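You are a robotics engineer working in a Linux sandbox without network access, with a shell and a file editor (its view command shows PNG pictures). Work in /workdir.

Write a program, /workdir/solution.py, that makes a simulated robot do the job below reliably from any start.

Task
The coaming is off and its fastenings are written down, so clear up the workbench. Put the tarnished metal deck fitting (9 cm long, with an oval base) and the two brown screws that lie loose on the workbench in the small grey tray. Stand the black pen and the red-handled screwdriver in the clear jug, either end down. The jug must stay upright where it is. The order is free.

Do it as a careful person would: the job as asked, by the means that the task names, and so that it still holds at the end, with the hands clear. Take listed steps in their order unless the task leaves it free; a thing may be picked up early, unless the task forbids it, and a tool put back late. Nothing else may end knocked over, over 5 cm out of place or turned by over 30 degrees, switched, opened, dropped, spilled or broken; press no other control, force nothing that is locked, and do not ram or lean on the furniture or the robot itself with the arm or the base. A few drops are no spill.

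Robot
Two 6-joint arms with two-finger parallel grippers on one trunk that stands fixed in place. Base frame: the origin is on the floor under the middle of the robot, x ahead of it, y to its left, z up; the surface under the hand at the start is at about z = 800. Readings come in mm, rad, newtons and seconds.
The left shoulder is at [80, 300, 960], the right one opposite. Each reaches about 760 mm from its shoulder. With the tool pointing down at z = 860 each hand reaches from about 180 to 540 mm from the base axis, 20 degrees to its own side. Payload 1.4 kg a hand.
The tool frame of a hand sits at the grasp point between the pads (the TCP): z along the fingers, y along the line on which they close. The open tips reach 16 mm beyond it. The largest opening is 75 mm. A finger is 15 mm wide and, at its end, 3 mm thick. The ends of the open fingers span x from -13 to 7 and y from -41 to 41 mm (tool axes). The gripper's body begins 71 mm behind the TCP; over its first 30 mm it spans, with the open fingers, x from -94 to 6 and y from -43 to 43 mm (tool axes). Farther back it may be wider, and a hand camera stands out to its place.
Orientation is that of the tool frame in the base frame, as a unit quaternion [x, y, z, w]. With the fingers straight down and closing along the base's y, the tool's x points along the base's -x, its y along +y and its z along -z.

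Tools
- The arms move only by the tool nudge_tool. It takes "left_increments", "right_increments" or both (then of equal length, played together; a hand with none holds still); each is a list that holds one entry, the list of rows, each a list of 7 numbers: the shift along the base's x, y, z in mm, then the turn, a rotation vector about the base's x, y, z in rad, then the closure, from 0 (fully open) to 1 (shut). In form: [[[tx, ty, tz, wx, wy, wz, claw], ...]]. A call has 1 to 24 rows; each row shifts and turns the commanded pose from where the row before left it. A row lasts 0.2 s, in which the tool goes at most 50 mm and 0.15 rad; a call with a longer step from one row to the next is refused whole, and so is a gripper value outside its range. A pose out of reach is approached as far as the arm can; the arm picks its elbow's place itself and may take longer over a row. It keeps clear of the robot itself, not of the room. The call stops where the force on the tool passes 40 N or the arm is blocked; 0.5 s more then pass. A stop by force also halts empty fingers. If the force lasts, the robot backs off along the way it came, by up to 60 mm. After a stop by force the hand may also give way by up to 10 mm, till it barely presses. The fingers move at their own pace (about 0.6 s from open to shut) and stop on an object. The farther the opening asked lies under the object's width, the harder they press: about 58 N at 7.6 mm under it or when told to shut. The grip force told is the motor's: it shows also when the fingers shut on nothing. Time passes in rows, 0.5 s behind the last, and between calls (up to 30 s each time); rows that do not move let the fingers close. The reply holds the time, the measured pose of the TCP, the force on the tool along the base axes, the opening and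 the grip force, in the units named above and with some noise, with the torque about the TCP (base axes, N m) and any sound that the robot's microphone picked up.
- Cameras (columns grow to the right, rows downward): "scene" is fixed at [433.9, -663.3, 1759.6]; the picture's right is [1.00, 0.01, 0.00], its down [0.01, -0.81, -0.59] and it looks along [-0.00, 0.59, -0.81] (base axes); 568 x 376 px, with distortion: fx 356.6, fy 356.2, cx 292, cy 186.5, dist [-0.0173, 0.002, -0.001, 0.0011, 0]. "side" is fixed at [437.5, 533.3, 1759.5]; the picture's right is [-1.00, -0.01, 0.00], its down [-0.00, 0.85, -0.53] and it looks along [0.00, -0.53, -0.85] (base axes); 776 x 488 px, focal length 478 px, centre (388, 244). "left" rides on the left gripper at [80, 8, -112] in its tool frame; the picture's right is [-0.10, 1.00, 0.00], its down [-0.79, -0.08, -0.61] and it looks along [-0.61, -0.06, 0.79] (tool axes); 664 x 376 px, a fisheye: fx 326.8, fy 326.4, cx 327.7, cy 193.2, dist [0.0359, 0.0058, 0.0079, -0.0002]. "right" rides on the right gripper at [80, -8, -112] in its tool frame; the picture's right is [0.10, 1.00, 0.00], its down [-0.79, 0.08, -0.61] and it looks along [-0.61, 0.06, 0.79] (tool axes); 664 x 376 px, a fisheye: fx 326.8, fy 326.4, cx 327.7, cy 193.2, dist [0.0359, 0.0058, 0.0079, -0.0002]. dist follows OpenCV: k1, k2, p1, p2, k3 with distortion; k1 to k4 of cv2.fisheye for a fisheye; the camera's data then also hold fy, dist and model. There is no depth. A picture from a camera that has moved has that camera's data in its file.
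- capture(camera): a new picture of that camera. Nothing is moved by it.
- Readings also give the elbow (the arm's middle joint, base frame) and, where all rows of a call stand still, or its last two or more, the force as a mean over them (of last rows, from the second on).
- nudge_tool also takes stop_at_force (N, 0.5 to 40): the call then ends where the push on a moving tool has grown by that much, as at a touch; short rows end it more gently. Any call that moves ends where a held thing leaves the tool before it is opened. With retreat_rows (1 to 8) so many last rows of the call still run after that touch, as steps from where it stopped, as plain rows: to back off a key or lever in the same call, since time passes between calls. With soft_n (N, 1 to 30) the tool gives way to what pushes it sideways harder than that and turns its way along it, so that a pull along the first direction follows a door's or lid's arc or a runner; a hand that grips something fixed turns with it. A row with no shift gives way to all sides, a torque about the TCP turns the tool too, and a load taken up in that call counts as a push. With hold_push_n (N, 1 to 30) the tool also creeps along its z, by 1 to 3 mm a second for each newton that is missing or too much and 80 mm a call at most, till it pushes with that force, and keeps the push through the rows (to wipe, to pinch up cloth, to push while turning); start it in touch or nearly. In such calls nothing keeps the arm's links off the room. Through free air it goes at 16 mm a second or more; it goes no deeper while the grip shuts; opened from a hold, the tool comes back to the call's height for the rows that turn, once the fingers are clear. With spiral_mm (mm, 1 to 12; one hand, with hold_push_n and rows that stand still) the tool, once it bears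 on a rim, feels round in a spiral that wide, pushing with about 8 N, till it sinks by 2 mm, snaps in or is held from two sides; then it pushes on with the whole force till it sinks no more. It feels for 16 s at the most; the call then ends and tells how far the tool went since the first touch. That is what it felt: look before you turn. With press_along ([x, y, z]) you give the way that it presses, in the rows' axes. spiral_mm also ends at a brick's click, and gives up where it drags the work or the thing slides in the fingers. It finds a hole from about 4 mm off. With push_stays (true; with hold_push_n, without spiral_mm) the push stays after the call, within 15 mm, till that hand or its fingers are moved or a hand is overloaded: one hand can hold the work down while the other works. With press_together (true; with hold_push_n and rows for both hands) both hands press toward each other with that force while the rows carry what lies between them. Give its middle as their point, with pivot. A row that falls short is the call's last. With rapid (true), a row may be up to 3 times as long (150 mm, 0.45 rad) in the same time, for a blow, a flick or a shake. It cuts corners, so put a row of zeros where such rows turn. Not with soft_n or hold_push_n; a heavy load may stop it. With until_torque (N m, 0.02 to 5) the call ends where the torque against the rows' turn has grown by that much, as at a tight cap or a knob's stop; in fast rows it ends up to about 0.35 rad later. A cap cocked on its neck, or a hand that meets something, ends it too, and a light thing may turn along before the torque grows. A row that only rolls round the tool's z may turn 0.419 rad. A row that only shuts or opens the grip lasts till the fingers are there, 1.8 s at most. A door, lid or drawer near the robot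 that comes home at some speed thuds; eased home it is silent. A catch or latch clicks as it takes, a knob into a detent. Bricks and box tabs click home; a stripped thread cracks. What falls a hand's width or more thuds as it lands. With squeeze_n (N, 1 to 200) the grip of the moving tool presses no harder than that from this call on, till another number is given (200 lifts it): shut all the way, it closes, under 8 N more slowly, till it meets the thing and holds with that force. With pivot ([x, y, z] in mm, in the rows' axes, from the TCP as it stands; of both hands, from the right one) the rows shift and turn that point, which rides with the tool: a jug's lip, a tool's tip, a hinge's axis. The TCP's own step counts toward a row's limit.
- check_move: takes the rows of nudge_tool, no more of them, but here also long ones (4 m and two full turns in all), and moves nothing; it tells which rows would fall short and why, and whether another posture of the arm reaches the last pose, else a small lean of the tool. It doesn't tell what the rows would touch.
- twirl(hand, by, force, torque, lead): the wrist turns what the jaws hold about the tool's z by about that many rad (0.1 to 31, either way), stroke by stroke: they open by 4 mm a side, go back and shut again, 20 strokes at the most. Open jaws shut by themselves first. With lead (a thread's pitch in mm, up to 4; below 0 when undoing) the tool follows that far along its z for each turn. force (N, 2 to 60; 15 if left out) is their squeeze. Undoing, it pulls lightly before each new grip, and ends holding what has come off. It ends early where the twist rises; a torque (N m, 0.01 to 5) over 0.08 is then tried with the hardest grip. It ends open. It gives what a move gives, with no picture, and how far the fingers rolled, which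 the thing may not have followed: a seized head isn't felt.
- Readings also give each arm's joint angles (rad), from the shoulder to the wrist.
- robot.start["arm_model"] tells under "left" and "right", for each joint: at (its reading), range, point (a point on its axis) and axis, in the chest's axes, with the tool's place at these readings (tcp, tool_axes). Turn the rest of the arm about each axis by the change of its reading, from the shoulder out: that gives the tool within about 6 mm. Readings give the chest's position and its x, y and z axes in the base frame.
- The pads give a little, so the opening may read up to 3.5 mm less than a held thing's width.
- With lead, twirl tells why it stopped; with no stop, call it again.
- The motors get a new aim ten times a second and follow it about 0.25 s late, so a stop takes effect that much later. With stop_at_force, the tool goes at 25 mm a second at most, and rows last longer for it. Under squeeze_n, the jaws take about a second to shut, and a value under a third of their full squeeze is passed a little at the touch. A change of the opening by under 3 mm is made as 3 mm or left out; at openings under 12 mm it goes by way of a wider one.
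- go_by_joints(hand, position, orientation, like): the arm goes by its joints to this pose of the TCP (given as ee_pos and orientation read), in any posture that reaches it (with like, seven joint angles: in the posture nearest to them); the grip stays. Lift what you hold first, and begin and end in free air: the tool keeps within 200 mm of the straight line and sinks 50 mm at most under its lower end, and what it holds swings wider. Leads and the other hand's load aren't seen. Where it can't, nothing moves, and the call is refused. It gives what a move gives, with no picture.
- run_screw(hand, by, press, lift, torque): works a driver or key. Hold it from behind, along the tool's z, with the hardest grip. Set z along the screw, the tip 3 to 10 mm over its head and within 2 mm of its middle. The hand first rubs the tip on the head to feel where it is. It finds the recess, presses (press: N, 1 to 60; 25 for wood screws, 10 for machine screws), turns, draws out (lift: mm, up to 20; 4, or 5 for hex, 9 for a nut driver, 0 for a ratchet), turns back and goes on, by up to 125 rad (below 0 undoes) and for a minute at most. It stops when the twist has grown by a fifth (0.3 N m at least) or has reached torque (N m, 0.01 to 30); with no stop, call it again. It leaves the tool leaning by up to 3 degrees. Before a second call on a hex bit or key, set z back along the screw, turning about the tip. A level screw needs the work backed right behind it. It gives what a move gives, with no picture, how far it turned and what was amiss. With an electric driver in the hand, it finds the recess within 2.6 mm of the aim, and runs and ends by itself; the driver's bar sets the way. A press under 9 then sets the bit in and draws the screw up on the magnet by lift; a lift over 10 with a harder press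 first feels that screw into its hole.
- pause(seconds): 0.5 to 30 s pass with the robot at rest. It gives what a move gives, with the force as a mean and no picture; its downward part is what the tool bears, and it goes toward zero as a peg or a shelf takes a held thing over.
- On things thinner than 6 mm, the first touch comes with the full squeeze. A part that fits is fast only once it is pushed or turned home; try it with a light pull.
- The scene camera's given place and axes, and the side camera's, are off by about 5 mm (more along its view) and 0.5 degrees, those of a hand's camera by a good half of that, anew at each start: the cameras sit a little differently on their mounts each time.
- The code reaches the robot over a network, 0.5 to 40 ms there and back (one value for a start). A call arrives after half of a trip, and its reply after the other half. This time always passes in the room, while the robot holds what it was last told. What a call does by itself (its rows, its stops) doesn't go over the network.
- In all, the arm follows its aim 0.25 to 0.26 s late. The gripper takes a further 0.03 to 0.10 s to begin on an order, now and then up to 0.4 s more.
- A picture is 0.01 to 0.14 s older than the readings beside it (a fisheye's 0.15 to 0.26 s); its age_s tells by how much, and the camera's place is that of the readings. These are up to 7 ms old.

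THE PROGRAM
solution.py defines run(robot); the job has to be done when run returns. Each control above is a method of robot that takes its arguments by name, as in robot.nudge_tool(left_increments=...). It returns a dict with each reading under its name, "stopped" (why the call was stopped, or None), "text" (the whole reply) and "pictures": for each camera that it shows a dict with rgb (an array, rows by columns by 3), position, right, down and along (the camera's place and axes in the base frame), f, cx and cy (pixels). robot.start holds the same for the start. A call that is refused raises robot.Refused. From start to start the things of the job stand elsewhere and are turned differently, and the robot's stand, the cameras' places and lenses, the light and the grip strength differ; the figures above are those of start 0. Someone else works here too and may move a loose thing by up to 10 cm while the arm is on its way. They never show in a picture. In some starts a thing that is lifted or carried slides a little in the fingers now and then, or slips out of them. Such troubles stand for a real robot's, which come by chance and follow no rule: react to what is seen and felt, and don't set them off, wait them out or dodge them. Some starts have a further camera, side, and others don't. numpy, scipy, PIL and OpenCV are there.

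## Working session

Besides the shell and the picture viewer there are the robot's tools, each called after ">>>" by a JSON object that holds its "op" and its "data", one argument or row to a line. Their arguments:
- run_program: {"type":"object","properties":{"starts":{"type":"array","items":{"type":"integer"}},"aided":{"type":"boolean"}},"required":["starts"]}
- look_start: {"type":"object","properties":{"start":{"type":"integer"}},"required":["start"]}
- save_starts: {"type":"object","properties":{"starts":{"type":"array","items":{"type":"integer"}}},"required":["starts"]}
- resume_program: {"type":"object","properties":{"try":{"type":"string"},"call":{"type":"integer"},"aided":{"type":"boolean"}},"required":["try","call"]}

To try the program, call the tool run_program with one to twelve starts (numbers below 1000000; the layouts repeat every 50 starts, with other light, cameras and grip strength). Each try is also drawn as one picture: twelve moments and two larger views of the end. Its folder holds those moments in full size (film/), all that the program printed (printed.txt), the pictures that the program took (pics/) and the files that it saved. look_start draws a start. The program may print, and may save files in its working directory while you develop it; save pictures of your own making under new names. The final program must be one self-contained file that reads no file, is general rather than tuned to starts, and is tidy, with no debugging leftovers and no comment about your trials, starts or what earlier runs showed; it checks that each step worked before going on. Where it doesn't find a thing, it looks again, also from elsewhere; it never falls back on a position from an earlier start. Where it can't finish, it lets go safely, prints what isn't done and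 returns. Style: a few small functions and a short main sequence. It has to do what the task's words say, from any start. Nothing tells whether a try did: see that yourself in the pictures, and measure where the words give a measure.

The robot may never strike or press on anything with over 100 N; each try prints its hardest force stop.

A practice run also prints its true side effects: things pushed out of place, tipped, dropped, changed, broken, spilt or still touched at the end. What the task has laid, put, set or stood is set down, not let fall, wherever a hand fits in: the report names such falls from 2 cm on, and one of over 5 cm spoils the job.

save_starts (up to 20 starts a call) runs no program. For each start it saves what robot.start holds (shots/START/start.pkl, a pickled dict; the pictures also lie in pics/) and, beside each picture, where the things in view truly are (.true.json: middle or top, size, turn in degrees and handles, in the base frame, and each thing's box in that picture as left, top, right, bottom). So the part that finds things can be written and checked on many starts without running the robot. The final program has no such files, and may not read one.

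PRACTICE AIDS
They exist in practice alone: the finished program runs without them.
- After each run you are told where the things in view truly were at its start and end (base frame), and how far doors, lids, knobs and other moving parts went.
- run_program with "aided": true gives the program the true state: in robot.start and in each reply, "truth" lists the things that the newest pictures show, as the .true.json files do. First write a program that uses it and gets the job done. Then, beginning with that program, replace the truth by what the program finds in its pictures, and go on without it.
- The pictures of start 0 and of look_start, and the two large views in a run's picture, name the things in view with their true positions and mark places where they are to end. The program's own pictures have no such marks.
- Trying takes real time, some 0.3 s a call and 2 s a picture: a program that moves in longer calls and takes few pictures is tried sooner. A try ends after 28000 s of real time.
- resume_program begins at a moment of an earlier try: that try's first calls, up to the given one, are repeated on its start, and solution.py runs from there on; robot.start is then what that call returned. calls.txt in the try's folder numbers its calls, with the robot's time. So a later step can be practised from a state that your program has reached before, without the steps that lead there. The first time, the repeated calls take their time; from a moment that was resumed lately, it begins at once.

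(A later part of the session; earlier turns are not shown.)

>>> {"op": "run_program", "data": {
  "starts": [30,31,32,33,34,35,36,37,38,39],
  "aided": true
}}

```text
start 30: the program ran to its end; ended at 470 s after 269 calls; force stops 0; side effects: none; picture: runs/023_start30/film.png
truly, at the start (base frame, mm): red screwdriver middle [413.0, -343.0, 813.0], turned -148.0 degrees; measuring jug middle [645.0, -150.0, 872.0], turned 0.0 degrees; black pen middle [611.0, -380.0, 806.0], turned 51.0 degrees; old bronze screw middle [650.0, 87.0, 805.0], turned 139.0 degrees; screw tray middle [517.0, 233.0, 816.0], turned -160.0 degrees; old bronze screw middle [492.0, 95.0, 805.0], turned 78.0 degrees; fairlead middle [564.0, 39.0, 820.0], turned -90.0 degrees; wooden wedge middle [670.0, 286.0, 809.0], turned -180.0 degrees; spare pack release button middle [573.0, -490.0, 825.0], slid to -0.0 (shut 0.0, open 4.0); wooden wedge middle [670.0, 332.0, 809.0], turned -180.0 degrees; wooden wedge middle [670.0, 240.0, 809.0], turned -180.0 degrees; battery pack middle [630.0, -490.0, 822.0], turned 180.0 degrees; aft toe rail middle [788.0, 193.0, 819.0], turned 90.0 degrees; forward toe rail middle [788.0, -452.0, 819.0], turned 90.0 degrees; battery charger middle [660.0, -635.0, 824.0], turned 90.0 degrees
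truly, at the end (base frame, mm): red screwdriver middle [656.0, -163.0, 869.0], turned 127.0 degrees; measuring jug middle [641.0, -153.0, 872.0], turned -2.0 degrees; black pen middle [625.0, -143.0, 850.0], turned 175.0 degrees; old bronze screw middle [557.0, 229.0, 808.0], turned -176.0 degrees; screw tray middle [515.0, 232.0, 816.0], turned -160.0 degrees; old bronze screw middle [559.0, 254.0, 807.0], turned 83.0 degrees; fairlead middle [507.0, 228.0, 824.0], turned 39.0 degrees; spare pack release button middle [573.0, -490.0, 825.0], slid to -0.0 (shut 0.0, open 4.0); battery pack middle [630.0, -490.0, 822.0], turned 180.0 degrees; wooden wedge middle [670.0, 332.0, 809.0], turned -180.0 degrees; wooden wedge middle [670.0, 286.0, 809.0], turned -180.0 degrees
truly, parts that move: spare pack release button slides from 0 (shut) to 4 (open) mm: -0 at the start, -0 to -0 on the way, -0 at the end
the screwdriver has slipped out

start 31: the program ran to its end; ended at 414 s after 241 calls; force stops 0; side effects: none; picture: runs/023_start31/film.png
truly, at the start (base frame, mm): red screwdriver middle [376.0, -401.0, 813.0], turned -48.0 degrees; measuring jug middle [414.0, -143.0, 872.0], turned 73.0 degrees; black pen middle [534.0, -303.0, 806.0], turned 85.0 degrees; old bronze screw middle [427.0, 1.0, 805.0], turned 3.0 degrees; screw tray middle [416.0, 242.0, 816.0], turned 7.0 degrees; old bronze screw middle [343.0, 54.0, 805.0], turned -49.0 degrees; fairlead middle [588.0, 23.0, 820.0], turned 29.0 degrees; spare pack release button middle [473.0, -440.0, 825.0], slid to -0.0 (shut 0.0, open 4.0); wooden wedge middle [570.0, 290.0, 809.0], turned -180.0 degrees; wooden wedge middle [570.0, 336.0, 809.0], turned -180.0 degrees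; wooden wedge middle [570.0, 382.0, 809.0], turned -180.0 degrees; battery pack middle [530.0, -440.0, 822.0], turned 180.0 degrees; aft toe rail middle [688.0, 243.0, 819.0], turned 90.0 degrees; forward toe rail middle [688.0, -402.0, 819.0], turned 90.0 degrees; battery charger middle [560.0, -585.0, 824.0], turned 90.0 degrees; sanding block middle [755.0, 260.0, 815.0], turned 92.0 degrees
truly, at the end (base frame, mm): red screwdriver middle [422.0, -125.0, 870.0], turned -105.0 degrees; measuring jug middle [413.0, -143.0, 872.0], turned 74.0 degrees; black pen middle [439.0, -152.0, 867.0], turned 6.0 degrees; old bronze screw middle [465.0, 245.0, 808.0], turned 76.0 degrees; screw tray middle [414.0, 243.0, 816.0], turned 7.0 degrees; fairlead middle [421.0, 250.0, 827.0], turned 26.0 degrees; spare pack release button middle [473.0, -440.0, 825.0], slid to -0.0 (shut 0.0, open 4.0); battery pack middle [530.0, -440.0, 822.0], turned 180.0 degrees; wooden wedge middle [570.0, 382.0, 809.0], turned -180.0 degrees; wooden wedge middle [570.0, 336.0, 809.0], turned -180.0 degrees; battery charger middle [560.0, -585.0, 824.0], turned 90.0 degrees; wooden wedge middle [570.0, 290.0, 809.0], turned -180.0 degrees; battery charger plug middle [545.0, -748.0, 875.0], turned -180.0 degrees; battery charger cord middle [558.0, -707.0, 811.0]; forward toe rail middle [688.0, -402.0, 819.0], turned 90.0 degrees
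truly, parts that move: spare pack release button slides from 0 (shut) to 4 (open) mm: -0 at the start, -0 to -0 on the way, -0 at the end
the screw isn't in the fingers

start 32: the program ran to its end; ended at 386 s after 224 calls; force stops 0; side effects: none; picture: runs/023_start32/film.png
truly, at the start (base frame, mm): red screwdriver middle [337.0, -195.0, 813.0], turned -146.0 degrees; measuring jug middle [610.0, -174.0, 872.0], turned -71.0 degrees; black pen middle [467.0, -115.0, 806.0], turned 102.0 degrees; old bronze screw middle [383.0, 204.0, 805.0], turned -78.0 degrees; screw tray middle [545.0, 257.0, 816.0], turned -176.0 degrees; old bronze screw middle [308.0, 221.0, 805.0], turned 72.0 degrees; fairlead middle [593.0, 112.0, 820.0], turned -51.0 degrees; spare pack release button middle [523.0, -390.0, 825.0], slid to -0.0 (shut 0.0, open 4.0); battery pack middle [580.0, -390.0, 822.0], turned 180.0 degrees; wooden wedge middle [620.0, 340.0, 809.0], turned -180.0 degrees; wooden wedge middle [620.0, 386.0, 809.0], turned -180.0 degrees; wooden wedge middle [620.0, 432.0, 809.0], turned -180.0 degrees; battery charger middle [610.0, -535.0, 824.0], turned 90.0 degrees; aft toe rail middle [738.0, 293.0, 819.0], turned 90.0 degrees; forward toe rail middle [738.0, -352.0, 819.0], turned 90.0 degrees; sanding block middle [805.0, 310.0, 815.0], turned 92.0 degrees
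truly, at the end (base frame, mm): red screwdriver middle [595.0, -162.0, 854.0], turned 4.0 degrees; measuring jug middle [599.0, -176.0, 872.0], turned -70.0 degrees; black pen middle [624.0, -145.0, 868.0], turned 7.0 degrees; old bronze screw middle [598.0, 282.0, 807.0], turned -66.0 degrees; screw tray middle [549.0, 264.0, 816.0], turned -177.0 degrees; old bronze screw middle [590.0, 258.0, 808.0], turned -179.0 degrees; fairlead middle [537.0, 258.0, 824.0], turned 26.0 degrees; spare pack release button middle [523.0, -390.0, 825.0], slid to -0.0 (shut 0.0, open 4.0); battery pack middle [580.0, -390.0, 822.0], turned 180.0 degrees; wooden wedge middle [620.0, 432.0, 809.0], turned -180.0 degrees; wooden wedge middle [620.0, 386.0, 809.0], turned -180.0 degrees; wooden wedge middle [620.0, 340.0, 809.0], turned -180.0 degrees; battery charger middle [610.0, -535.0, 824.0], turned 90.0 degrees; battery charger plug middle [595.0, -698.0, 875.0], turned -180.0 degrees; battery charger cord middle [608.0, -657.0, 811.0]
truly, parts that move: spare pack release button slides from 0 (shut) to 4 (open) mm: -0 at the start, -0 to -0 on the way, -0 at the end

start 33: the program ran to its end; ended at 384 s after 223 calls; force stops 0; side effects: none; picture: runs/023_start33/film.png
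truly, at the start (base frame, mm): red screwdriver middle [378.0, -311.0, 813.0], turned -106.0 degrees; measuring jug middle [519.0, -32.0, 872.0], turned -86.0 degrees; black pen middle [566.0, -220.0, 806.0], turned 25.0 degrees; old bronze screw middle [302.0, 154.0, 805.0], turned -21.0 degrees; screw tray middle [480.0, 260.0, 816.0], turned 90.0 degrees; old bronze screw middle [374.0, 177.0, 805.0], turned -132.0 degrees; fairlead middle [594.0, 276.0, 820.0], turned 132.0 degrees; spare pack release button middle [473.0, -340.0, 825.0], slid to -0.0 (shut 0.0, open 4.0); battery pack middle [530.0, -340.0, 822.0], turned 180.0 degrees; wooden wedge middle [570.0, 390.0, 809.0], turned -180.0 degrees; wooden wedge middle [570.0, 436.0, 809.0], turned -180.0 degrees; wooden wedge middle [570.0, 482.0, 809.0], turned -180.0 degrees; battery charger middle [560.0, -485.0, 824.0], turned 90.0 degrees; forward toe rail middle [688.0, -302.0, 819.0], turned 90.0 degrees; aft toe rail middle [688.0, 343.0, 819.0], turned 90.0 degrees; battery charger cord middle [558.0, -607.0, 811.0]
truly, at the end (base frame, mm): red screwdriver middle [518.0, 15.0, 868.0], turned -68.0 degrees; measuring jug middle [518.0, -32.0, 872.0], turned -85.0 degrees; black pen middle [547.0, -6.0, 868.0], turned 26.0 degrees; old bronze screw middle [483.0, 295.0, 809.0], turned -88.0 degrees; screw tray middle [476.0, 261.0, 816.0], turned 90.0 degrees; old bronze screw middle [469.0, 293.0, 808.0], turned 90.0 degrees; fairlead middle [482.0, 246.0, 826.0], turned 128.0 degrees; spare pack release button middle [473.0, -340.0, 825.0], slid to -0.0 (shut 0.0, open 4.0); battery pack middle [530.0, -340.0, 822.0], turned 180.0 degrees; battery charger middle [560.0, -485.0, 824.0], turned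 90.0 degrees; wooden wedge middle [570.0, 436.0, 809.0], turned -180.0 degrees; wooden wedge middle [570.0, 482.0, 809.0], turned -180.0 degrees; wooden wedge middle [570.0, 390.0, 809.0], turned -180.0 degrees; battery charger plug middle [545.0, -648.0, 875.0], turned -180.0 degrees; battery charger cord middle [558.0, -607.0, 811.0]
truly, parts that move: spare pack release button slides from 0 (shut) to 4 (open) mm: -0 at the start, -0 to -0 on the way, -0 at the end

start 34: the program ran to its end; ended at 432 s after 252 calls; force stops 0; side effects: none; picture: runs/023_start34/film.png
truly, at the start (base frame, mm): red screwdriver middle [362.0, -103.0, 813.0], turned 129.0 degrees; measuring jug middle [595.0, -100.0, 872.0], turned 0.0 degrees; black pen middle [625.0, -315.0, 806.0], turned -143.0 degrees; old bronze screw middle [396.0, 28.0, 805.0], turned 121.0 degrees; screw tray middle [468.0, 247.0, 816.0], turned 60.0 degrees; old bronze screw middle [404.0, 139.0, 805.0], turned 145.0 degrees; fairlead middle [652.0, 148.0, 820.0], turned 36.0 degrees; spare pack release button middle [523.0, -440.0, 825.0], slid to -0.0 (shut 0.0, open 4.0); wooden wedge middle [620.0, 290.0, 809.0], turned -180.0 degrees; wooden wedge middle [620.0, 336.0, 809.0], turned -180.0 degrees; wooden wedge middle [620.0, 382.0, 809.0], turned -180.0 degrees; battery pack middle [580.0, -440.0, 822.0], turned 180.0 degrees; aft toe rail middle [738.0, 243.0, 819.0], turned 90.0 degrees; battery charger middle [610.0, -585.0, 824.0], turned 90.0 degrees; forward toe rail middle [738.0, -402.0, 819.0], turned 90.0 degrees; sanding block middle [805.0, 260.0, 815.0], turned 92.0 degrees
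truly, at the end (base frame, mm): red screwdriver middle [610.0, -112.0, 869.0], turned 124.0 degrees; measuring jug middle [593.0, -104.0, 872.0], turned -3.0 degrees; black pen middle [574.0, -97.0, 848.0], turned -176.0 degrees; old bronze screw middle [491.0, 280.0, 808.0], turned 71.0 degrees; screw tray middle [468.0, 249.0, 816.0], turned 60.0 degrees; old bronze screw middle [480.0, 284.0, 809.0], turned -101.0 degrees; fairlead middle [456.0, 259.0, 827.0], turned 85.0 degrees; spare pack release button middle [523.0, -440.0, 825.0], slid to -0.0 (shut 0.0, open 4.0); battery pack middle [580.0, -440.0, 822.0], turned 180.0 degrees; wooden wedge middle [620.0, 382.0, 809.0], turned -180.0 degrees; wooden wedge middle [620.0, 336.0, 809.0], turned -180.0 degrees; battery charger middle [610.0, -585.0, 824.0], turned 90.0 degrees; wooden wedge middle [620.0, 290.0, 809.0], turned -180.0 degrees
truly, parts that move: spare pack release button slides from 0 (shut) to 4 (open) mm: -0 at the start, -0 to -0 on the way, -0 at the end
the pen isn't in the fingers
the screwdriver isn't in the fingers

start 35: the program ran to its end; ended at 421 s after 246 calls; force stops 0; side effects: none; picture: runs/023_start35/film.png
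truly, at the start (base frame, mm): red screwdriver middle [362.0, -340.0, 813.0], turned -172.0 degrees; measuring jug middle [595.0, -50.0, 872.0], turned 0.0 degrees; black pen middle [631.0, -215.0, 806.0], turned -152.0 degrees; old bronze screw middle [422.0, 2.0, 805.0], turned -61.0 degrees; screw tray middle [474.0, 329.0, 816.0], turned 165.0 degrees; old bronze screw middle [406.0, 45.0, 805.0], turned 165.0 degrees; fairlead middle [624.0, 247.0, 820.0], turned 136.0 degrees; spare pack release button middle [523.0, -390.0, 825.0], slid to -0.0 (shut 0.0, open 4.0); battery pack middle [580.0, -390.0, 822.0], turned 180.0 degrees; wooden wedge middle [620.0, 340.0, 809.0], turned -180.0 degrees; wooden wedge middle [620.0, 386.0, 809.0], turned -180.0 degrees; wooden wedge middle [620.0, 432.0, 809.0], turned -180.0 degrees; battery charger middle [610.0, -535.0, 824.0], turned 90.0 degrees; aft toe rail middle [738.0, 293.0, 819.0], turned 90.0 degrees; forward toe rail middle [738.0, -352.0, 819.0], turned 90.0 degrees; sanding block middle [805.0, 310.0, 815.0], turned 92.0 degrees
truly, at the end (base frame, mm): red screwdriver middle [614.0, -61.0, 870.0], turned 164.0 degrees; measuring jug middle [595.0, -57.0, 872.0], turned -5.0 degrees; black pen middle [606.0, -36.0, 868.0], turned 46.0 degrees; screw tray middle [474.0, 328.0, 816.0], turned 165.0 degrees; fairlead middle [473.0, 326.0, 829.0], turned 168.0 degrees; spare pack release button middle [523.0, -390.0, 825.0], slid to -0.0 (shut 0.0, open 4.0); battery pack middle [580.0, -390.0, 822.0], turned 180.0 degrees; wooden wedge middle [620.0, 432.0, 809.0], turned -180.0 degrees; wooden wedge middle [620.0, 386.0, 809.0], turned -180.0 degrees; battery charger middle [610.0, -535.0, 824.0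], turned 90.0 degrees; wooden wedge middle [620.0, 340.0, 809.0], turned -180.0 degrees; battery charger plug middle [595.0, -698.0, 875.0], turned -180.0 degrees; battery charger cord middle [608.0, -657.0, 811.0]
truly, parts that move: spare pack release button slides from 0 (shut) to 4 (open) mm: -0 at the start, -0 to -0 on the way, -0 at the end

start 36: the program ran to its end; ended at 418 s after 235 calls; force stops 0; side effects: none; picture: runs/023_start36/film.png
truly, at the start (base frame, mm): red screwdriver middle [414.0, -189.0, 813.0], turned -116.0 degrees; measuring jug middle [545.0, 0.0, 872.0], turned 0.0 degrees; black pen middle [571.0, -194.0, 806.0], turned 132.0 degrees; old bronze screw middle [389.0, 46.0, 805.0], turned 12.0 degrees; screw tray middle [411.0, 279.0, 816.0], turned 159.0 degrees; old bronze screw middle [457.0, 163.0, 805.0], turned 121.0 degrees; fairlead middle [622.0, 164.0, 820.0], turned 61.0 degrees; spare pack release button middle [473.0, -340.0, 825.0], slid to -0.0 (shut 0.0, open 4.0); battery pack middle [530.0, -340.0, 822.0], turned 180.0 degrees; wooden wedge middle [570.0, 390.0, 809.0], turned -180.0 degrees; wooden wedge middle [570.0, 436.0, 809.0], turned -180.0 degrees; wooden wedge middle [570.0, 482.0, 809.0], turned -180.0 degrees; battery charger middle [560.0, -485.0, 824.0], turned 90.0 degrees; forward toe rail middle [688.0, -302.0, 819.0], turned 90.0 degrees; aft toe rail middle [688.0, 343.0, 819.0], turned 90.0 degrees; battery charger cord middle [558.0, -607.0, 811.0]
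truly, at the end (base frame, mm): red screwdriver middle [536.0, -39.0, 870.0], turned 77.0 degrees; measuring jug middle [538.0, -8.0, 872.0], turned -2.0 degrees; black pen middle [547.0, 16.0, 868.0], turned 54.0 degrees; old bronze screw middle [375.0, 302.0, 807.0], turned 87.0 degrees; screw tray middle [415.0, 283.0, 816.0], turned 158.0 degrees; fairlead middle [416.0, 276.0, 826.0], turned -178.0 degrees; spare pack release button middle [473.0, -340.0, 825.0], slid to -0.0 (shut 0.0, open 4.0); battery pack middle [530.0, -340.0, 822.0], turned 180.0 degrees; wooden wedge middle [570.0, 436.0, 809.0], turned -180.0 degrees; battery charger middle [560.0, -485.0, 824.0], turned 90.0 degrees; wooden wedge middle [570.0, 482.0, 809.0], turned -180.0 degrees; wooden wedge middle [570.0, 390.0, 809.0], turned -180.0 degrees; battery charger plug middle [545.0, -648.0, 875.0], turned -180.0 degrees; battery charger cord middle [558.0, -607.0, 811.0]; green extension plug middle [607.0, -702.0, 875.0], turned 90.0 degrees
truly, parts that move: spare pack release button slides from 0 (shut) to 4 (open) mm: -0 at the start, -0 to -0 on the way, -0 at the end

start 37: the program ran to its end; ended at 437 s after 251 calls; force stops 0; side effects: none; picture: runs/023_start37/film.png
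truly, at the start (base frame, mm): red screwdriver middle [423.0, -231.0, 813.0], turned -71.0 degrees; measuring jug middle [451.0, -39.0, 872.0], turned 9.0 degrees; black pen middle [543.0, -244.0, 806.0], turned -44.0 degrees; old bronze screw middle [363.0, 72.0, 805.0], turned 147.0 degrees; screw tray middle [332.0, 184.0, 816.0], turned -97.0 degrees; old bronze screw middle [290.0, 324.0, 805.0], turned -15.0 degrees; fairlead middle [522.0, 152.0, 820.0], turned 112.0 degrees; spare pack release button middle [423.0, -390.0, 825.0], slid to -0.0 (shut 0.0, open 4.0); battery pack middle [480.0, -390.0, 822.0], turned 180.0 degrees; wooden wedge middle [520.0, 340.0, 809.0], turned -180.0 degrees; wooden wedge middle [520.0, 386.0, 809.0], turned -180.0 degrees; wooden wedge middle [520.0, 432.0, 809.0], turned -180.0 degrees; aft toe rail middle [638.0, 293.0, 819.0], turned 90.0 degrees; forward toe rail middle [638.0, -352.0, 819.0], turned 90.0 degrees; battery charger middle [510.0, -535.0, 824.0], turned 90.0 degrees; sanding block middle [705.0, 310.0, 815.0], turned 92.0 degrees
truly, at the end (base frame, mm): red screwdriver middle [469.0, -49.0, 870.0], turned 152.0 degrees; measuring jug middle [452.0, -39.0, 872.0], turned 9.0 degrees; black pen middle [463.0, -22.0, 868.0], turned 36.0 degrees; old bronze screw middle [328.0, 221.0, 808.0], turned -177.0 degrees; screw tray middle [330.0, 182.0, 816.0], turned -97.0 degrees; old bronze screw middle [338.0, 221.0, 812.0], turned -105.0 degrees; fairlead middle [338.0, 178.0, 829.0], turned 89.0 degrees; spare pack release button middle [423.0, -390.0, 825.0], slid to -0.0 (shut 0.0, open 4.0); battery pack middle [480.0, -390.0, 822.0], turned 180.0 degrees; wooden wedge middle [520.0, 432.0,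 809.0], turned -180.0 degrees; wooden wedge middle [520.0, 386.0, 809.0], turned -180.0 degrees; battery charger middle [510.0, -535.0, 824.0], turned 90.0 degrees; wooden wedge middle [520.0, 340.0, 809.0], turned -180.0 degrees; battery charger plug middle [495.0, -698.0, 875.0], turned -180.0 degrees; battery charger cord middle [508.0, -657.0, 811.0]; forward toe rail middle [638.0, -352.0, 819.0], turned 90.0 degrees
truly, parts that move: spare pack release button slides from 0 (shut) to 4 (open) mm: -0 at the start, -0 to -0 on the way, -0 at the end

start 38: the program ran to its end; ended at 383 s after 224 calls; force stops 0; side effects: none; picture: runs/023_start38/film.png
truly, at the start (base frame, mm): red screwdriver middle [396.0, -193.0, 813.0], turned 115.0 degrees; measuring jug middle [545.0, -50.0, 872.0], turned 0.0 degrees; black pen middle [543.0, -203.0, 806.0], turned -150.0 degrees; old bronze screw middle [411.0, 111.0, 805.0], turned -66.0 degrees; screw tray middle [523.0, 231.0, 816.0], turned 101.0 degrees; old bronze screw middle [389.0, 276.0, 805.0], turned 45.0 degrees; fairlead middle [616.0, 81.0, 820.0], turned 141.0 degrees; spare pack release button middle [473.0, -390.0, 825.0], slid to -0.0 (shut 0.0, open 4.0); battery pack middle [530.0, -390.0, 822.0], turned 180.0 degrees; wooden wedge middle [570.0, 340.0, 809.0], turned -180.0 degrees; wooden wedge middle [570.0, 386.0, 809.0], turned -180.0 degrees; wooden wedge middle [570.0, 432.0, 809.0], turned -180.0 degrees; battery charger middle [560.0, -535.0, 824.0], turned 90.0 degrees; aft toe rail middle [688.0, 293.0, 819.0], turned 90.0 degrees; forward toe rail middle [688.0, -352.0, 819.0], turned 90.0 degrees; sanding block middle [755.0, 310.0, 815.0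], turned 92.0 degrees
truly, at the end (base frame, mm): red screwdriver middle [556.0, -60.0, 869.0], turned 163.0 degrees; measuring jug middle [543.0, -50.0, 872.0], turned 0.0 degrees; black pen middle [552.0, -29.0, 867.0], turned 52.0 degrees; old bronze screw middle [529.0, 268.0, 807.0], turned -73.0 degrees; screw tray middle [521.0, 230.0, 816.0], turned 101.0 degrees; old bronze screw middle [520.0, 265.0, 808.0], turned -80.0 degrees; fairlead middle [524.0, 214.0, 828.0], turned 125.0 degrees; spare pack release button middle [473.0, -390.0, 825.0], slid to -0.0 (shut 0.0, open 4.0); battery pack middle [530.0, -390.0, 822.0], turned 180.0 degrees; wooden wedge middle [570.0, 432.0, 809.0], turned -180.0 degrees; wooden wedge middle [570.0, 386.0, 809.0], turned -180.0 degrees; battery charger middle [560.0, -535.0, 824.0], turned 90.0 degrees; wooden wedge middle [570.0, 340.0, 809.0], turned -180.0 degrees; battery charger plug middle [545.0, -698.0, 875.0], turned -180.0 degrees; battery charger cord middle [558.0, -657.0, 811.0]; forward toe rail middle [688.0, -352.0, 819.0], turned 90.0 degrees
truly, parts that move: spare pack release button slides from 0 (shut) to 4 (open) mm: -0 at the start, -0 to -0 on the way, -0 at the end

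start 39: the program ran to its end; ended at 435 s after 250 calls; force stops 0; side effects: none; picture: runs/023_start39/film.png
truly, at the start (base frame, mm): red screwdriver middle [384.0, -315.0, 813.0], turned -157.0 degrees; measuring jug middle [595.0, 0.0, 872.0], turned 0.0 degrees; black pen middle [549.0, -196.0, 806.0], turned -80.0 degrees; old bronze screw middle [347.0, 157.0, 805.0], turned -38.0 degrees; screw tray middle [496.0, 247.0, 816.0], turned -97.0 degrees; old bronze screw middle [404.0, 324.0, 805.0], turned 94.0 degrees; fairlead middle [644.0, 204.0, 820.0], turned 174.0 degrees; spare pack release button middle [523.0, -340.0, 825.0], slid to -0.0 (shut 0.0, open 4.0); battery pack middle [580.0, -340.0, 822.0], turned 180.0 degrees; wooden wedge middle [620.0, 390.0, 809.0], turned -180.0 degrees; wooden wedge middle [620.0, 436.0, 809.0], turned -180.0 degrees; wooden wedge middle [620.0, 482.0, 809.0], turned -180.0 degrees; battery charger middle [610.0, -485.0, 824.0], turned 90.0 degrees; forward toe rail middle [738.0, -302.0, 819.0], turned 90.0 degrees; aft toe rail middle [738.0, 343.0, 819.0], turned 90.0 degrees; battery charger cord middle [608.0, -607.0, 811.0]
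truly, at the end (base frame, mm): red screwdriver middle [605.0, -5.0, 869.0], turned 178.0 degrees; measuring jug middle [594.0, -5.0, 872.0], turned -3.0 degrees; black pen middle [575.0, 2.0, 849.0], turned -175.0 degrees; old bronze screw middle [500.0, 284.0, 808.0], turned -94.0 degrees; screw tray middle [504.0, 247.0, 816.0], turned -98.0 degrees; fairlead middle [503.0, 236.0, 829.0], turned 87.0 degrees; spare pack release button middle [523.0, -340.0, 825.0], slid to -0.0 (shut 0.0, open 4.0); battery pack middle [580.0, -340.0, 822.0], turned 180.0 degrees; wooden wedge middle [620.0, 436.0, 809.0], turned -180.0 degrees; battery charger middle [610.0, -485.0, 824.0], turned 90.0 degrees; wooden wedge middle [620.0, 482.0, 809.0], turned -180.0 degrees; wooden wedge middle [620.0, 390.0, 809.0], turned -180.0 degrees; battery charger plug middle [595.0, -648.0, 875.0], turned -180.0 degrees; battery charger cord middle [608.0, -607.0, 811.0]
truly, parts that move: spare pack release button slides from 0 (shut) to 4 (open) mm: -0 at the start, -0 to -0 on the way, -0 at the end
```

```bash
cd /workdir; ls; wc -l src/*.py; cat build.sh; ls runs 2>/dev/null | tail -5
```

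```text
ba.py
build.sh
cache
cache2
cam.py
data.py
dev.py
devtruth.py
dist.py
ev.py
fake.py
fitcam.py
fitdata.py
hooks.py
jg.sh
kin.py
mont.py
mos.py
o1.txt
o2.txt
ortho.py
pics
probe1.py
probe2.py
probe3.py
probe_base.py
runs
s1.py
s2.py
s3.py
shots
solution.py
src
start0
stats.py
sub.py
t1.py
t10.py
t11.py
t12.py
t13.py
t14.py
t15.py
t16.py
t2.py
t20.py
t21.py
t22.py
t23.py
t24.py
t25.py
t26.py
t27.py
t28.py
t29.py
t3.py
t30.py
t31.py
t32.py
t33.py
t34.py
t35.py
t36.py
t37.py
t38.py
t39.py
t4.py
t40.py
t41.py
t42.py
t43.py
t44.py
t45.py
t46.py
t47.py
t48.py
t49.py
t5.py
t50.py
t51.py
t52.py
t53.py
t54.py
t55.py
t56.py
t57.py
t58.py
t59.py
t6.py
t7.py
t8.py
t9.py
truth.py
v
vis.py
  179 src/a_geo.py
  181 src/b_view.py
  151 src/c_find.py
  186 src/d_plan.py
  313 src/e_act.py
 1010 total
#!/bin/sh
cd /workdir; cat src/a_geo.py src/b_view.py src/c_find.py src/d_plan.py src/e_act.py > solution.py
[ "$1" = final ] || cat hooks.py >> solution.py
023_start35
023_start36
023_start37
023_start38
023_start39
```

```bash
cd /workdir; cat src/a_geo.py src/b_view.py
```

```text
"""Clear the workbench: fitting and screws into the tray, pen and screwdriver into the jug.

Lengths are in mm and angles in rad; poses are 4x4 frames in the robot's base frame.
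"""
from dataclasses import dataclass
from functools import partial
from itertools import product

import cv2
import numpy as np
from scipy import ndimage
from scipy.linalg import block_diag
from scipy.spatial.distance import cdist
from scipy.spatial.transform import Rotation

BENCH = 800.0
CORNER, SPAN = np.array([120.0, -780.0]), np.array([900.0, 1560.0])  # the mapped area
SIDE = {"left": 1, "right": -1}
UPPER, FORE, FORE_BEND, WRIST, HAND = 264.0, 252.2, 0.2402, 74.0, np.array([44.0, 0.0, 166.4])
LIMITS = np.array([[-2.4, -1.53, 0.45, -1.535, -1.535, -2.059], [2.4, 2.059, 3.054, 1.535, 1.535, 2.059]])
CAMERA = np.array([80.0, 0.0, -112.0])  # in the tool's frame
RANDOM = np.random.default_rng(0)


@dataclass(eq=False)
class Thing:
    """Its frame lies in the middle of its axis, `level` over its underside, with x toward the tip (the jug's handle)."""
    kind: str
    length: float
    width: float
    level: float
    goal: "Thing" = None
    pose: np.ndarray = None
    moves: int = 0  # how often it has been set down
    done: bool = False
    lost: bool = True  # its pose, if it has one, is only where it was seen last


class Trouble(Exception):
    """A step that didn't work."""


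def require(condition, problem):
    if not condition:
        raise Trouble(problem)


# ---------------------------------------------------------------- geometry

def frame(x=0, y=0, z=0, yaw=0, lean=0, pitch=0):
    """Frames shifted to x, y, z and then turned about their z, x and y."""
    values = np.stack(np.broadcast_arrays(x, y, z, yaw, lean, pitch), -1).astype(float)
    flat = values.reshape(-1, 6)
    frames = np.tile(np.eye(4), (len(flat), 1, 1))
    frames[:, :3, 3], frames[:, :3, :3] = flat[:, :3], Rotation.from_euler("ZXY", flat[:, 3:]).as_matrix()
    return frames.reshape(*values.shape[:-1], 4, 4)


def tool(x, y, z, heading=0, tilt=0, lean=0):
    """Tool poses: fingers down, then tilted to point along the heading, away from the camera."""
    return frame(x, y, z, heading, lean, np.pi - tilt)


def carry(frames, points):
    return np.asarray(points) @ frames[..., :3, :3].swapaxes(-1, -2) + frames[..., None, :3, 3]


def offset(frames, change):
    """Frames turned about their own origin (rotation vector) and shifted, both in base axes."""
    moved = frames.copy()
    moved[..., :3, :3] = Rotation.from_rotvec(change[..., :3]).as_matrix() @ frames[..., :3, :3]
    moved[..., :3, 3] += change[..., 3:]
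    return moved


def change(start, end):
    return np.r_[Rotation.from_matrix(end[:3, :3] @ start[:3, :3].T).as_rotvec(), end[:3, 3] - start[:3, 3]]


def apart(start, end):
    """The way from one pose to another: its shift, or what its turn is worth."""
    step = change(start, end)
    return max(350 * np.linalg.norm(step[:3]), np.linalg.norm(step[3:]))


def along(corners, step):
    """Points at most a step apart on the line through the corners."""
    parts = [np.linspace(a, b, int(np.linalg.norm(np.subtract(a, b)[:3]) / step) + 2)[1:]
             for a, b in zip(corners, corners[1:])]
    return np.concatenate([corners[:1], *parts])


def search(cost, bounds, rounds=16, size=200):
    """The cheapest parameters within the bounds that breeding from random samples finds, and their cost."""
    low, high = np.transpose(bounds)
    samples = RANDOM.uniform(low, high, (5 * size, len(low)))
    costs = cost(*samples.T)
    for spread in np.geomspace(0.4, 0.03, rounds):
        best = np.argsort(costs)[:size // 5]
        mother, father = samples[RANDOM.choice(best, (2, size))]
        dice = RANDOM.random(mother.shape)
        young = np.where(dice < 0.25, father, mother) + (dice > 0.6) * RANDOM.normal(0, spread * (high - low), dice.shape)
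        young = young.clip(low, high)
        samples, costs = np.r_[samples[best], young], np.r_[costs[best], cost(*young.T)]
    return samples[costs.argmin()], costs.min()


def links(hand, joints):
    """The frames at the shoulder, at the wrist's two bends and at the tool."""
    q = np.moveaxis(joints, -1, 0)
    shoulder = frame(60, 300 * SIDE[hand], 960, q[0])
    elbow = shoulder @ frame(20, pitch=q[1]) @ frame(z=UPPER, pitch=q[2] - FORE_BEND)
    wrist = elbow @ frame(z=FORE, pitch=q[3] + FORE_BEND)
    palm = wrist @ frame(z=WRIST, lean=q[4])
    return shoulder, wrist, palm, palm @ frame(yaw=q[5]) @ frame(*HAND)


def tool_at(hand, joints):
    return links(hand, joints)[-1]


def solve(hand, poses):
    """Joint angles for tool poses; out of reach, the elbow comes out straight, beyond its limit."""
    x, y, z = np.moveaxis(carry(poses, [-HAND])[..., 0, :] - [60, 300 * SIDE[hand], 960], -1, 0)
    yaw = np.arctan2(y, x)
    turn = frame(yaw=-yaw) @ poses
    pitch = np.arctan2(turn[..., 0, 2], turn[..., 2, 2]) % (2 * np.pi)
    out, up = np.hypot(x, y) - 20 - WRIST * np.sin(pitch), z - WRIST * np.cos(pitch)
    stretch = (out**2 + up**2 - UPPER**2 - FORE**2) / (2 * UPPER * FORE)
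    bend = np.arccos(np.clip(stretch, -1, 1)) - np.maximum(stretch - 1, 0)
    shoulder = np.arctan2(out, up) - np.arctan2(FORE * np.sin(bend), UPPER + FORE * np.cos(bend))
    return np.stack([yaw, shoulder, bend + FORE_BEND, pitch - shoulder - bend - FORE_BEND,
                     -np.arcsin(np.clip(turn[..., 1, 2], -1, 1)), np.arctan2(turn[..., 1, 0], turn[..., 1, 1])], -1)


def slack(joints):
    return np.minimum(joints - LIMITS[0], LIMITS[1] - joints).min(-1)


def steps(hand, corners, pace):
    """Poses from the first corner through the others, at most a pace apart.

    A stretched arm strays far from its readings, above all when fast: so the elbow stays bent, and slow near the stretch.
    """
    path = [offset(a, part * change(a, b)) for a, b in zip(corners, corners[1:]) for part in np.linspace(0, 1, 6)]
    joints = solve(hand, np.array(path))
    joints += np.outer(np.maximum(FORE_BEND + 0.4 - joints[:, 2], 0), [0, -0.5, 1, -0.5, 0, 0])
    path, stretch = tool_at(hand, joints), 1 / (joints[:, 2] - FORE_BEND)
    rows = np.maximum([apart(a, b) / pace for a, b in zip(path, path[1:])], 9 * np.abs(np.diff(stretch)))
    marks = np.cumsum([0, *rows + 1e-6])
    places = np.interp(np.linspace(0, marks[-1], int(marks[-1]) + 2)[1:], marks, range(len(marks)))
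    return [offset(path[i], (place - i) * change(*path[i:i + 2])) for place, i in zip(places, np.int32(np.ceil(places) - 1))]


def carry_balls(frames, balls):
    points = carry(frames, balls[..., :3])
    return np.concatenate([points, np.broadcast_to(balls[..., 3:], (*points.shape[:-1], 1))], -1)


def hand_outline():
    """Balls (x, y, z, radius) on the fingers' edges, the gripper's body, the camera and the wrist."""
    x, z = along([(6, -71), (6, 16), (-6, 16), (-13, 8), (-48, -36), (-70, -46), (-94, -51)], 9).T
    back = np.interp(z, [-52, -5, 16], [24, 7, 3])
    fingers = np.concatenate([np.c_[x, y, z, 0 * x] for y in (back, -back, back / 20, -back / 20)])
    corners = (1, 38), (1, -38), (-89, -38), (-89, 38), (1, 38)
    body = [along([(x, y, z, 5) for x, y in corners], 13) for z in (-76, -96)]
    camera = along([(0, 0, -115, 12), (75, 0, -122, 12), (94, 0, -122, 26)], 15)
    return np.concatenate([fingers, *body, camera, [(-44, 0, z, 40) for z in (-115, -140, -166, -200, -240)]])


HAND_BALLS, SIDE_MOTOR = hand_outline(), np.array([(-40, 0, 0, 40), (-70, 0, 0, 44), (-65, 0, -35, 38)])


def hand_balls(poses, joints, opening):
    """The hand's outline at these tool poses. The motor at the wrist's side doesn't turn with the last joint."""
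    fingers = np.sign(HAND_BALLS[:, 1]) * (HAND_BALLS[:, 3] == 0)
    balls = HAND_BALLS + np.multiply.outer(opening, np.outer(fingers, [0, 0.5, 0, 0]))
    wrist = poses @ frame(*-HAND, -joints[..., 5])
    return np.concatenate([carry_balls(poses, balls), carry_balls(wrist, SIDE_MOTOR)], -2)


# ---------------------------------------------------------------- pictures

def grid(cell, z, corner=CORNER, span=SPAN):
    x, y = np.meshgrid(*(np.arange(c, c + s, cell) for c, s in zip(corner, span)), indexing="ij")
    return np.stack([x, y, np.full(x.shape, z)], -1).astype(np.float32)


def ramp(value, zero, one):
    return np.clip((value - zero) / (one - zero), 0, 1)


def edge_ways(shades, points):
    """The edges on a grid of points as complex numbers: twice the edge's angle, and up to 1 for its crispness."""
    cell = points[1, 0, 0] - points[0, 0, 0]
    along_x, along_y = np.gradient(cv2.GaussianBlur(shades, (0, 0), 1 / cell), cell, axis=(0, 1))
    slope = along_x + 1j * along_y
    return np.complex64((slope**2).sum(-1) / ((np.abs(slope)**2).sum(-1) + 0.05**2))


class View:
    """A picture and its camera's place, set right by an error: a turn about the pivot, and a shift."""

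    def __init__(self, picture, hand=None, joints=None, opening=0, error=np.zeros(6)):
        self.picture, self.hand, self.joints = picture, hand, joints
        self.smooth = cv2.GaussianBlur(picture["rgb"], (0, 0), 0.7)
        self.clear = np.full(self.smooth.shape[:2], 255, np.uint8)
        self.pivot = tool_at(hand, joints)[:3, 3] if hand else np.array(picture["position"], float)
        if hand:
            self.correct(np.zeros(6))
            self.hide_gripper(tool_at(hand, joints), opening / 2)
        self.correct(error)
        wood, seen = self.sample(self.smooth, grid(6, BENCH, (330, -500), (290, 1000)))
        self.wood = np.log(np.median(wood[seen] if seen.any() else wood[0], 0) + 8).astype(np.float32)
        self.find_marks()

    def correct(self, error):
        turn = Rotation.from_rotvec(error[:3]).as_matrix()
        self.error = error
        self.axes = np.array([self.picture[axis] for axis in ("right", "down", "along")]) @ turn.T
        self.eye = self.pivot + turn @ (self.picture["position"] - self.pivot) + error[3:]

    def project(self, points):
        lens, k = self.picture, self.picture.get("dist", np.zeros(5))
        x, y, z = np.moveaxis((points - self.eye) @ self.axes.T, -1, 0)
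        if lens.get("model") == "fisheye":
            r = np.hypot(x, y) + 1e-9
            angle = np.minimum(np.arctan2(r, z), 1.6)
            x, y = [x, y] * (angle * np.polyval([*k[3::-1], 1], angle**2) / r)
        else:
            x, y = np.clip([x, y] / np.maximum(z, 1), -1.5, 1.5)
            r2 = x * x + y * y
            radial = np.polyval([k[4], k[1], k[0], 1], r2) + 2 * k[2] * y + 2 * k[3] * x
            x, y = x * radial + k[3] * r2, y * radial + k[2] * r2
        return np.stack([lens["f"] * x + lens["cx"], lens.get("fy", lens["f"]) * y + lens["cy"]], -1).astype(np.float32)

    def hide_gripper(self, pose, gap):
        finger = (7, 17, 3), (-7, 17, 3), (7, -5, 7), (7, -52, 24), (-60, -40, 3), (7, -71, 24)
        parts = [[(x, side * y, z) for x, z, back in finger for y in (gap, gap + back)] for side in (1, -1)]
        for part in [*parts, list(product((7, -94), (-45, -20, 0, 20, 45), (-50, -71)))]:
            cv2.fillConvexPoly(self.clear, cv2.convexHull(self.project(carry(pose, part)).round().astype(np.int32)), 0)
        self.clear = cv2.erode(self.clear, np.ones((15, 15)))

    def sample(self, image, points):
        """The image's values at these points in the room, and which of them are in sight."""
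        pixels = self.project(points)
        return cv2.remap(image, pixels, None, cv2.INTER_LINEAR), cv2.remap(self.clear, pixels, None, cv2.INTER_LINEAR) == 255

    def find_marks(self):
        """Marks on the bench top, seen as from straight above: their rays and their looks."""
        grey, seen = self.sample(cv2.cvtColor(self.picture["rgb"], cv2.COLOR_RGB2GRAY), grid(1.5, BENCH))
        shade, seen = np.log(grey + np.float32(15)), seen.astype(np.uint8)
        mean = cv2.GaussianBlur(shade * seen, (0, 0), 20) / (cv2.GaussianBlur(np.float32(seen), (0, 0), 20) + 1e-6)
        flat = np.clip(128 + 160.0 * seen * (shade - mean), 0, 255).astype(np.uint8)
        sift = cv2.SIFT_create(1500, contrastThreshold=0.012)
        marks = list({mark.pt: mark for mark in sift.detect(flat, cv2.erode(seen, np.ones((13, 13))))}.values())
        for mark in marks:
            mark.angle = 0
        marks, self.looks = sift.compute(flat, marks)
        spots = np.reshape([(*(CORNER + 1.5 * np.flip(mark.pt)), BENCH) for mark in marks], (-1, 3))
        self.rays = (spots - self.eye) @ self.axes.T
        odd = cv2.blur(self.cue("odd", grid(3, BENCH))[0], (7, 7))
        self.flat = ramp(odd[tuple(((spots[:, :2] - CORNER) / 3).astype(int).T)], 0.1, 0.02)

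    def cue(self, name, points):
        """How the colours at these points differ from the bench's wood, in sun or shade, and which are in sight."""
        colours, seen = self.sample(self.smooth, points)
        shades = np.log(colours + np.float32(8)) - self.wood
        red, green, blue = np.moveaxis(shades, -1, 0)
        light = (red + green + blue) / 3
        pale, olive = blue - red + light / 2, green - (red + blue) / 2
        cues = {
            "pale": lambda: np.clip(3 * pale, -0.5, 1),
            "blue": lambda: ramp(np.maximum(pale, blue - red - 0.15), 0.1, 0.3),
            "red": lambda: ramp(red - green, 0.3, 0.7),
            "olive": lambda: np.clip(olive / 0.06, -1, 1),
            "cold": lambda: blue - red,
            "black": lambda: ramp(light, -0.35, -0.8) * ramp(blue - red, -0.1, 0.15),
            "brown": lambda: ramp(pale, -0.12, -0.45) * ramp(red - green, 0.6, 0.4),
            "odd": lambda: ramp(np.hypot(np.hypot(pale / 0.2, olive / 0.045), 3 * ramp(light, -0.3, -0.9)), 0.6, 1.4),
            "straight": lambda: edge_ways(shades, points).real,
            "slanted": lambda: edge_ways(shades, points).imag}
        return cues[name](), seen

    def footing(self):
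        """Where the marks lie on the bench, their rays' slopes, and how the error moves them."""
        rays = self.rays @ self.axes
        slope = rays[:, :2] / -rays[:, 2:]
        spots = self.eye[:2] + slope * (self.eye[2] - BENCH)
        lever = np.c_[spots, np.full(len(spots), BENCH)] - self.pivot
        moves = np.concatenate([np.cross(np.eye(3), lever[:, None]), np.tile(np.eye(3), (len(spots), 1, 1))], 1)
        return spots, slope, moves[..., :2] + moves[..., 2:] * slope[:, None]


def joint_effects(joints):
    """How the tool turns and shifts with the shoulder's first joint and the wrist's three."""
    shoulder, wrist, palm, tip = links("left", joints)
    axes = np.stack([shoulder[:, :3, 2], wrist[:, :3, 1], palm[:, :3, 0], palm[:, :3, 2]], -1)
    levers = np.stack([(tip - link)[:, :3, 3] for link in (shoulder, wrist, palm, palm)], -1)
    return np.concatenate([axes, np.cross(axes, levers, axis=1)], 1)


CALIBRATED = joint_effects(solve("left", tool([380], 300, 900))) * np.repeat([0, 0.85], 3)[:, None]


def error_link(first, second):
    """Covariance of a hand's errors in two sets of postures.

    They come from offsets in the joints, whose shift is mostly calibrated away at rest, and from a part that drifts.
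    """
    def offsets(joints):
        return ((joint_effects(joints) - CALIBRATED) * [0.01, 0.045, 0.028, 0.04]).reshape(-1, 4)
    near = np.exp(-2 * cdist(first, second, "sqeuclidean"))
    drift = np.kron(near, np.diag(np.repeat([0.006, 1.3], 3)**2)) + np.kron(near**0, np.diag(np.repeat([0, 2], 3)**2))
    return offsets(first) @ offsets(second).T + drift


def error_covariance(views):
    covariance = block_diag(*[np.diag(np.repeat([0.006, 1.0] if view.hand else [0.007, 4.0], 3)**2) for view in views])
    for hand in {view.hand for view in views} - {None}:
        own = np.repeat([view.hand == hand for view in views], 6)
        joints = np.array([view.joints for view in views if view.hand == hand])
        covariance[np.ix_(own, own)] += error_link(joints, joints)
    return covariance


def match(a, b, window):
    if min(len(a.rays), len(b.rays)) < 2:
        return np.zeros((2, 0), int)
    unlike = (a.looks**2).sum(1)[:, None] + (b.looks**2).sum(1) - 2 * a.looks @ b.looks.T
    unlike[cdist(a.footing()[0], b.footing()[0]) > window] = 600**2
    i, j = np.arange(len(unlike)), unlike.argmin(1)
    best, second = np.partition(unlike, 1, axis=1)[:, :2].T
    good = (unlike.argmin(0)[j] == i) & (best < 0.75**2 * second) & (best < 280**2)
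    return i[good], j[good]


def register(views, known=(), window=60):
    """Set the views' errors so that their marks meet on the bench, and meet those of the known views."""
    every, n = [*views, *known], 6 * len(views)
    pairs = [(a, b, *match(every[a], every[b], window)) for a in range(len(views)) for b in range(a + 1, len(every))]
    prior, fixed = np.linalg.inv(error_covariance(every)), [view.footing() for view in known]
    for scale in np.geomspace(window / 3, 1.5, 20):
        spots, slopes, moves = zip(*[view.footing() for view in views], *fixed)
        errors = np.concatenate([view.error for view in every])
        normal, gradient = prior.copy(), prior @ errors
        for a, b, i, j in pairs:
            # A mark above the bench misses only along the parallax, so the miss across it is weighed first.
            parallax = slopes[a][i] - slopes[b][j] + 1e-6
            parallax /= np.linalg.norm(parallax, axis=1, keepdims=True)
            ways = np.stack([parallax[:, ::-1] * [1, -1], parallax], 1)
            miss = np.einsum("nwk,nk->nw", ways, spots[a][i] - spots[b][j])
            weight = np.cumprod(1 / (1 + (miss / scale)**2)**2, axis=1) / (2.5 + scale / 3)**2
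            weight[:, 1] *= np.maximum(every[a].flat[i] * every[b].flat[j], ramp(scale, 4, 12))
            effect = np.einsum("nwk,npk->nwp", ways, np.concatenate([moves[a][i], -moves[b][j]], 1))
            both = np.r_[6 * a:6 * a + 6, 6 * b:6 * b + 6]
            normal[np.ix_(both, both)] += np.einsum("nwp,nw,nwq->pq", effect, weight, effect)
            gradient[both] += np.einsum("nwp,nw->p", effect, weight * miss)
        for view, error in zip(views, (errors[:n] - np.linalg.solve(normal[:n, :n], gradient[:n])).reshape(-1, 6)):
            view.correct(error)
```

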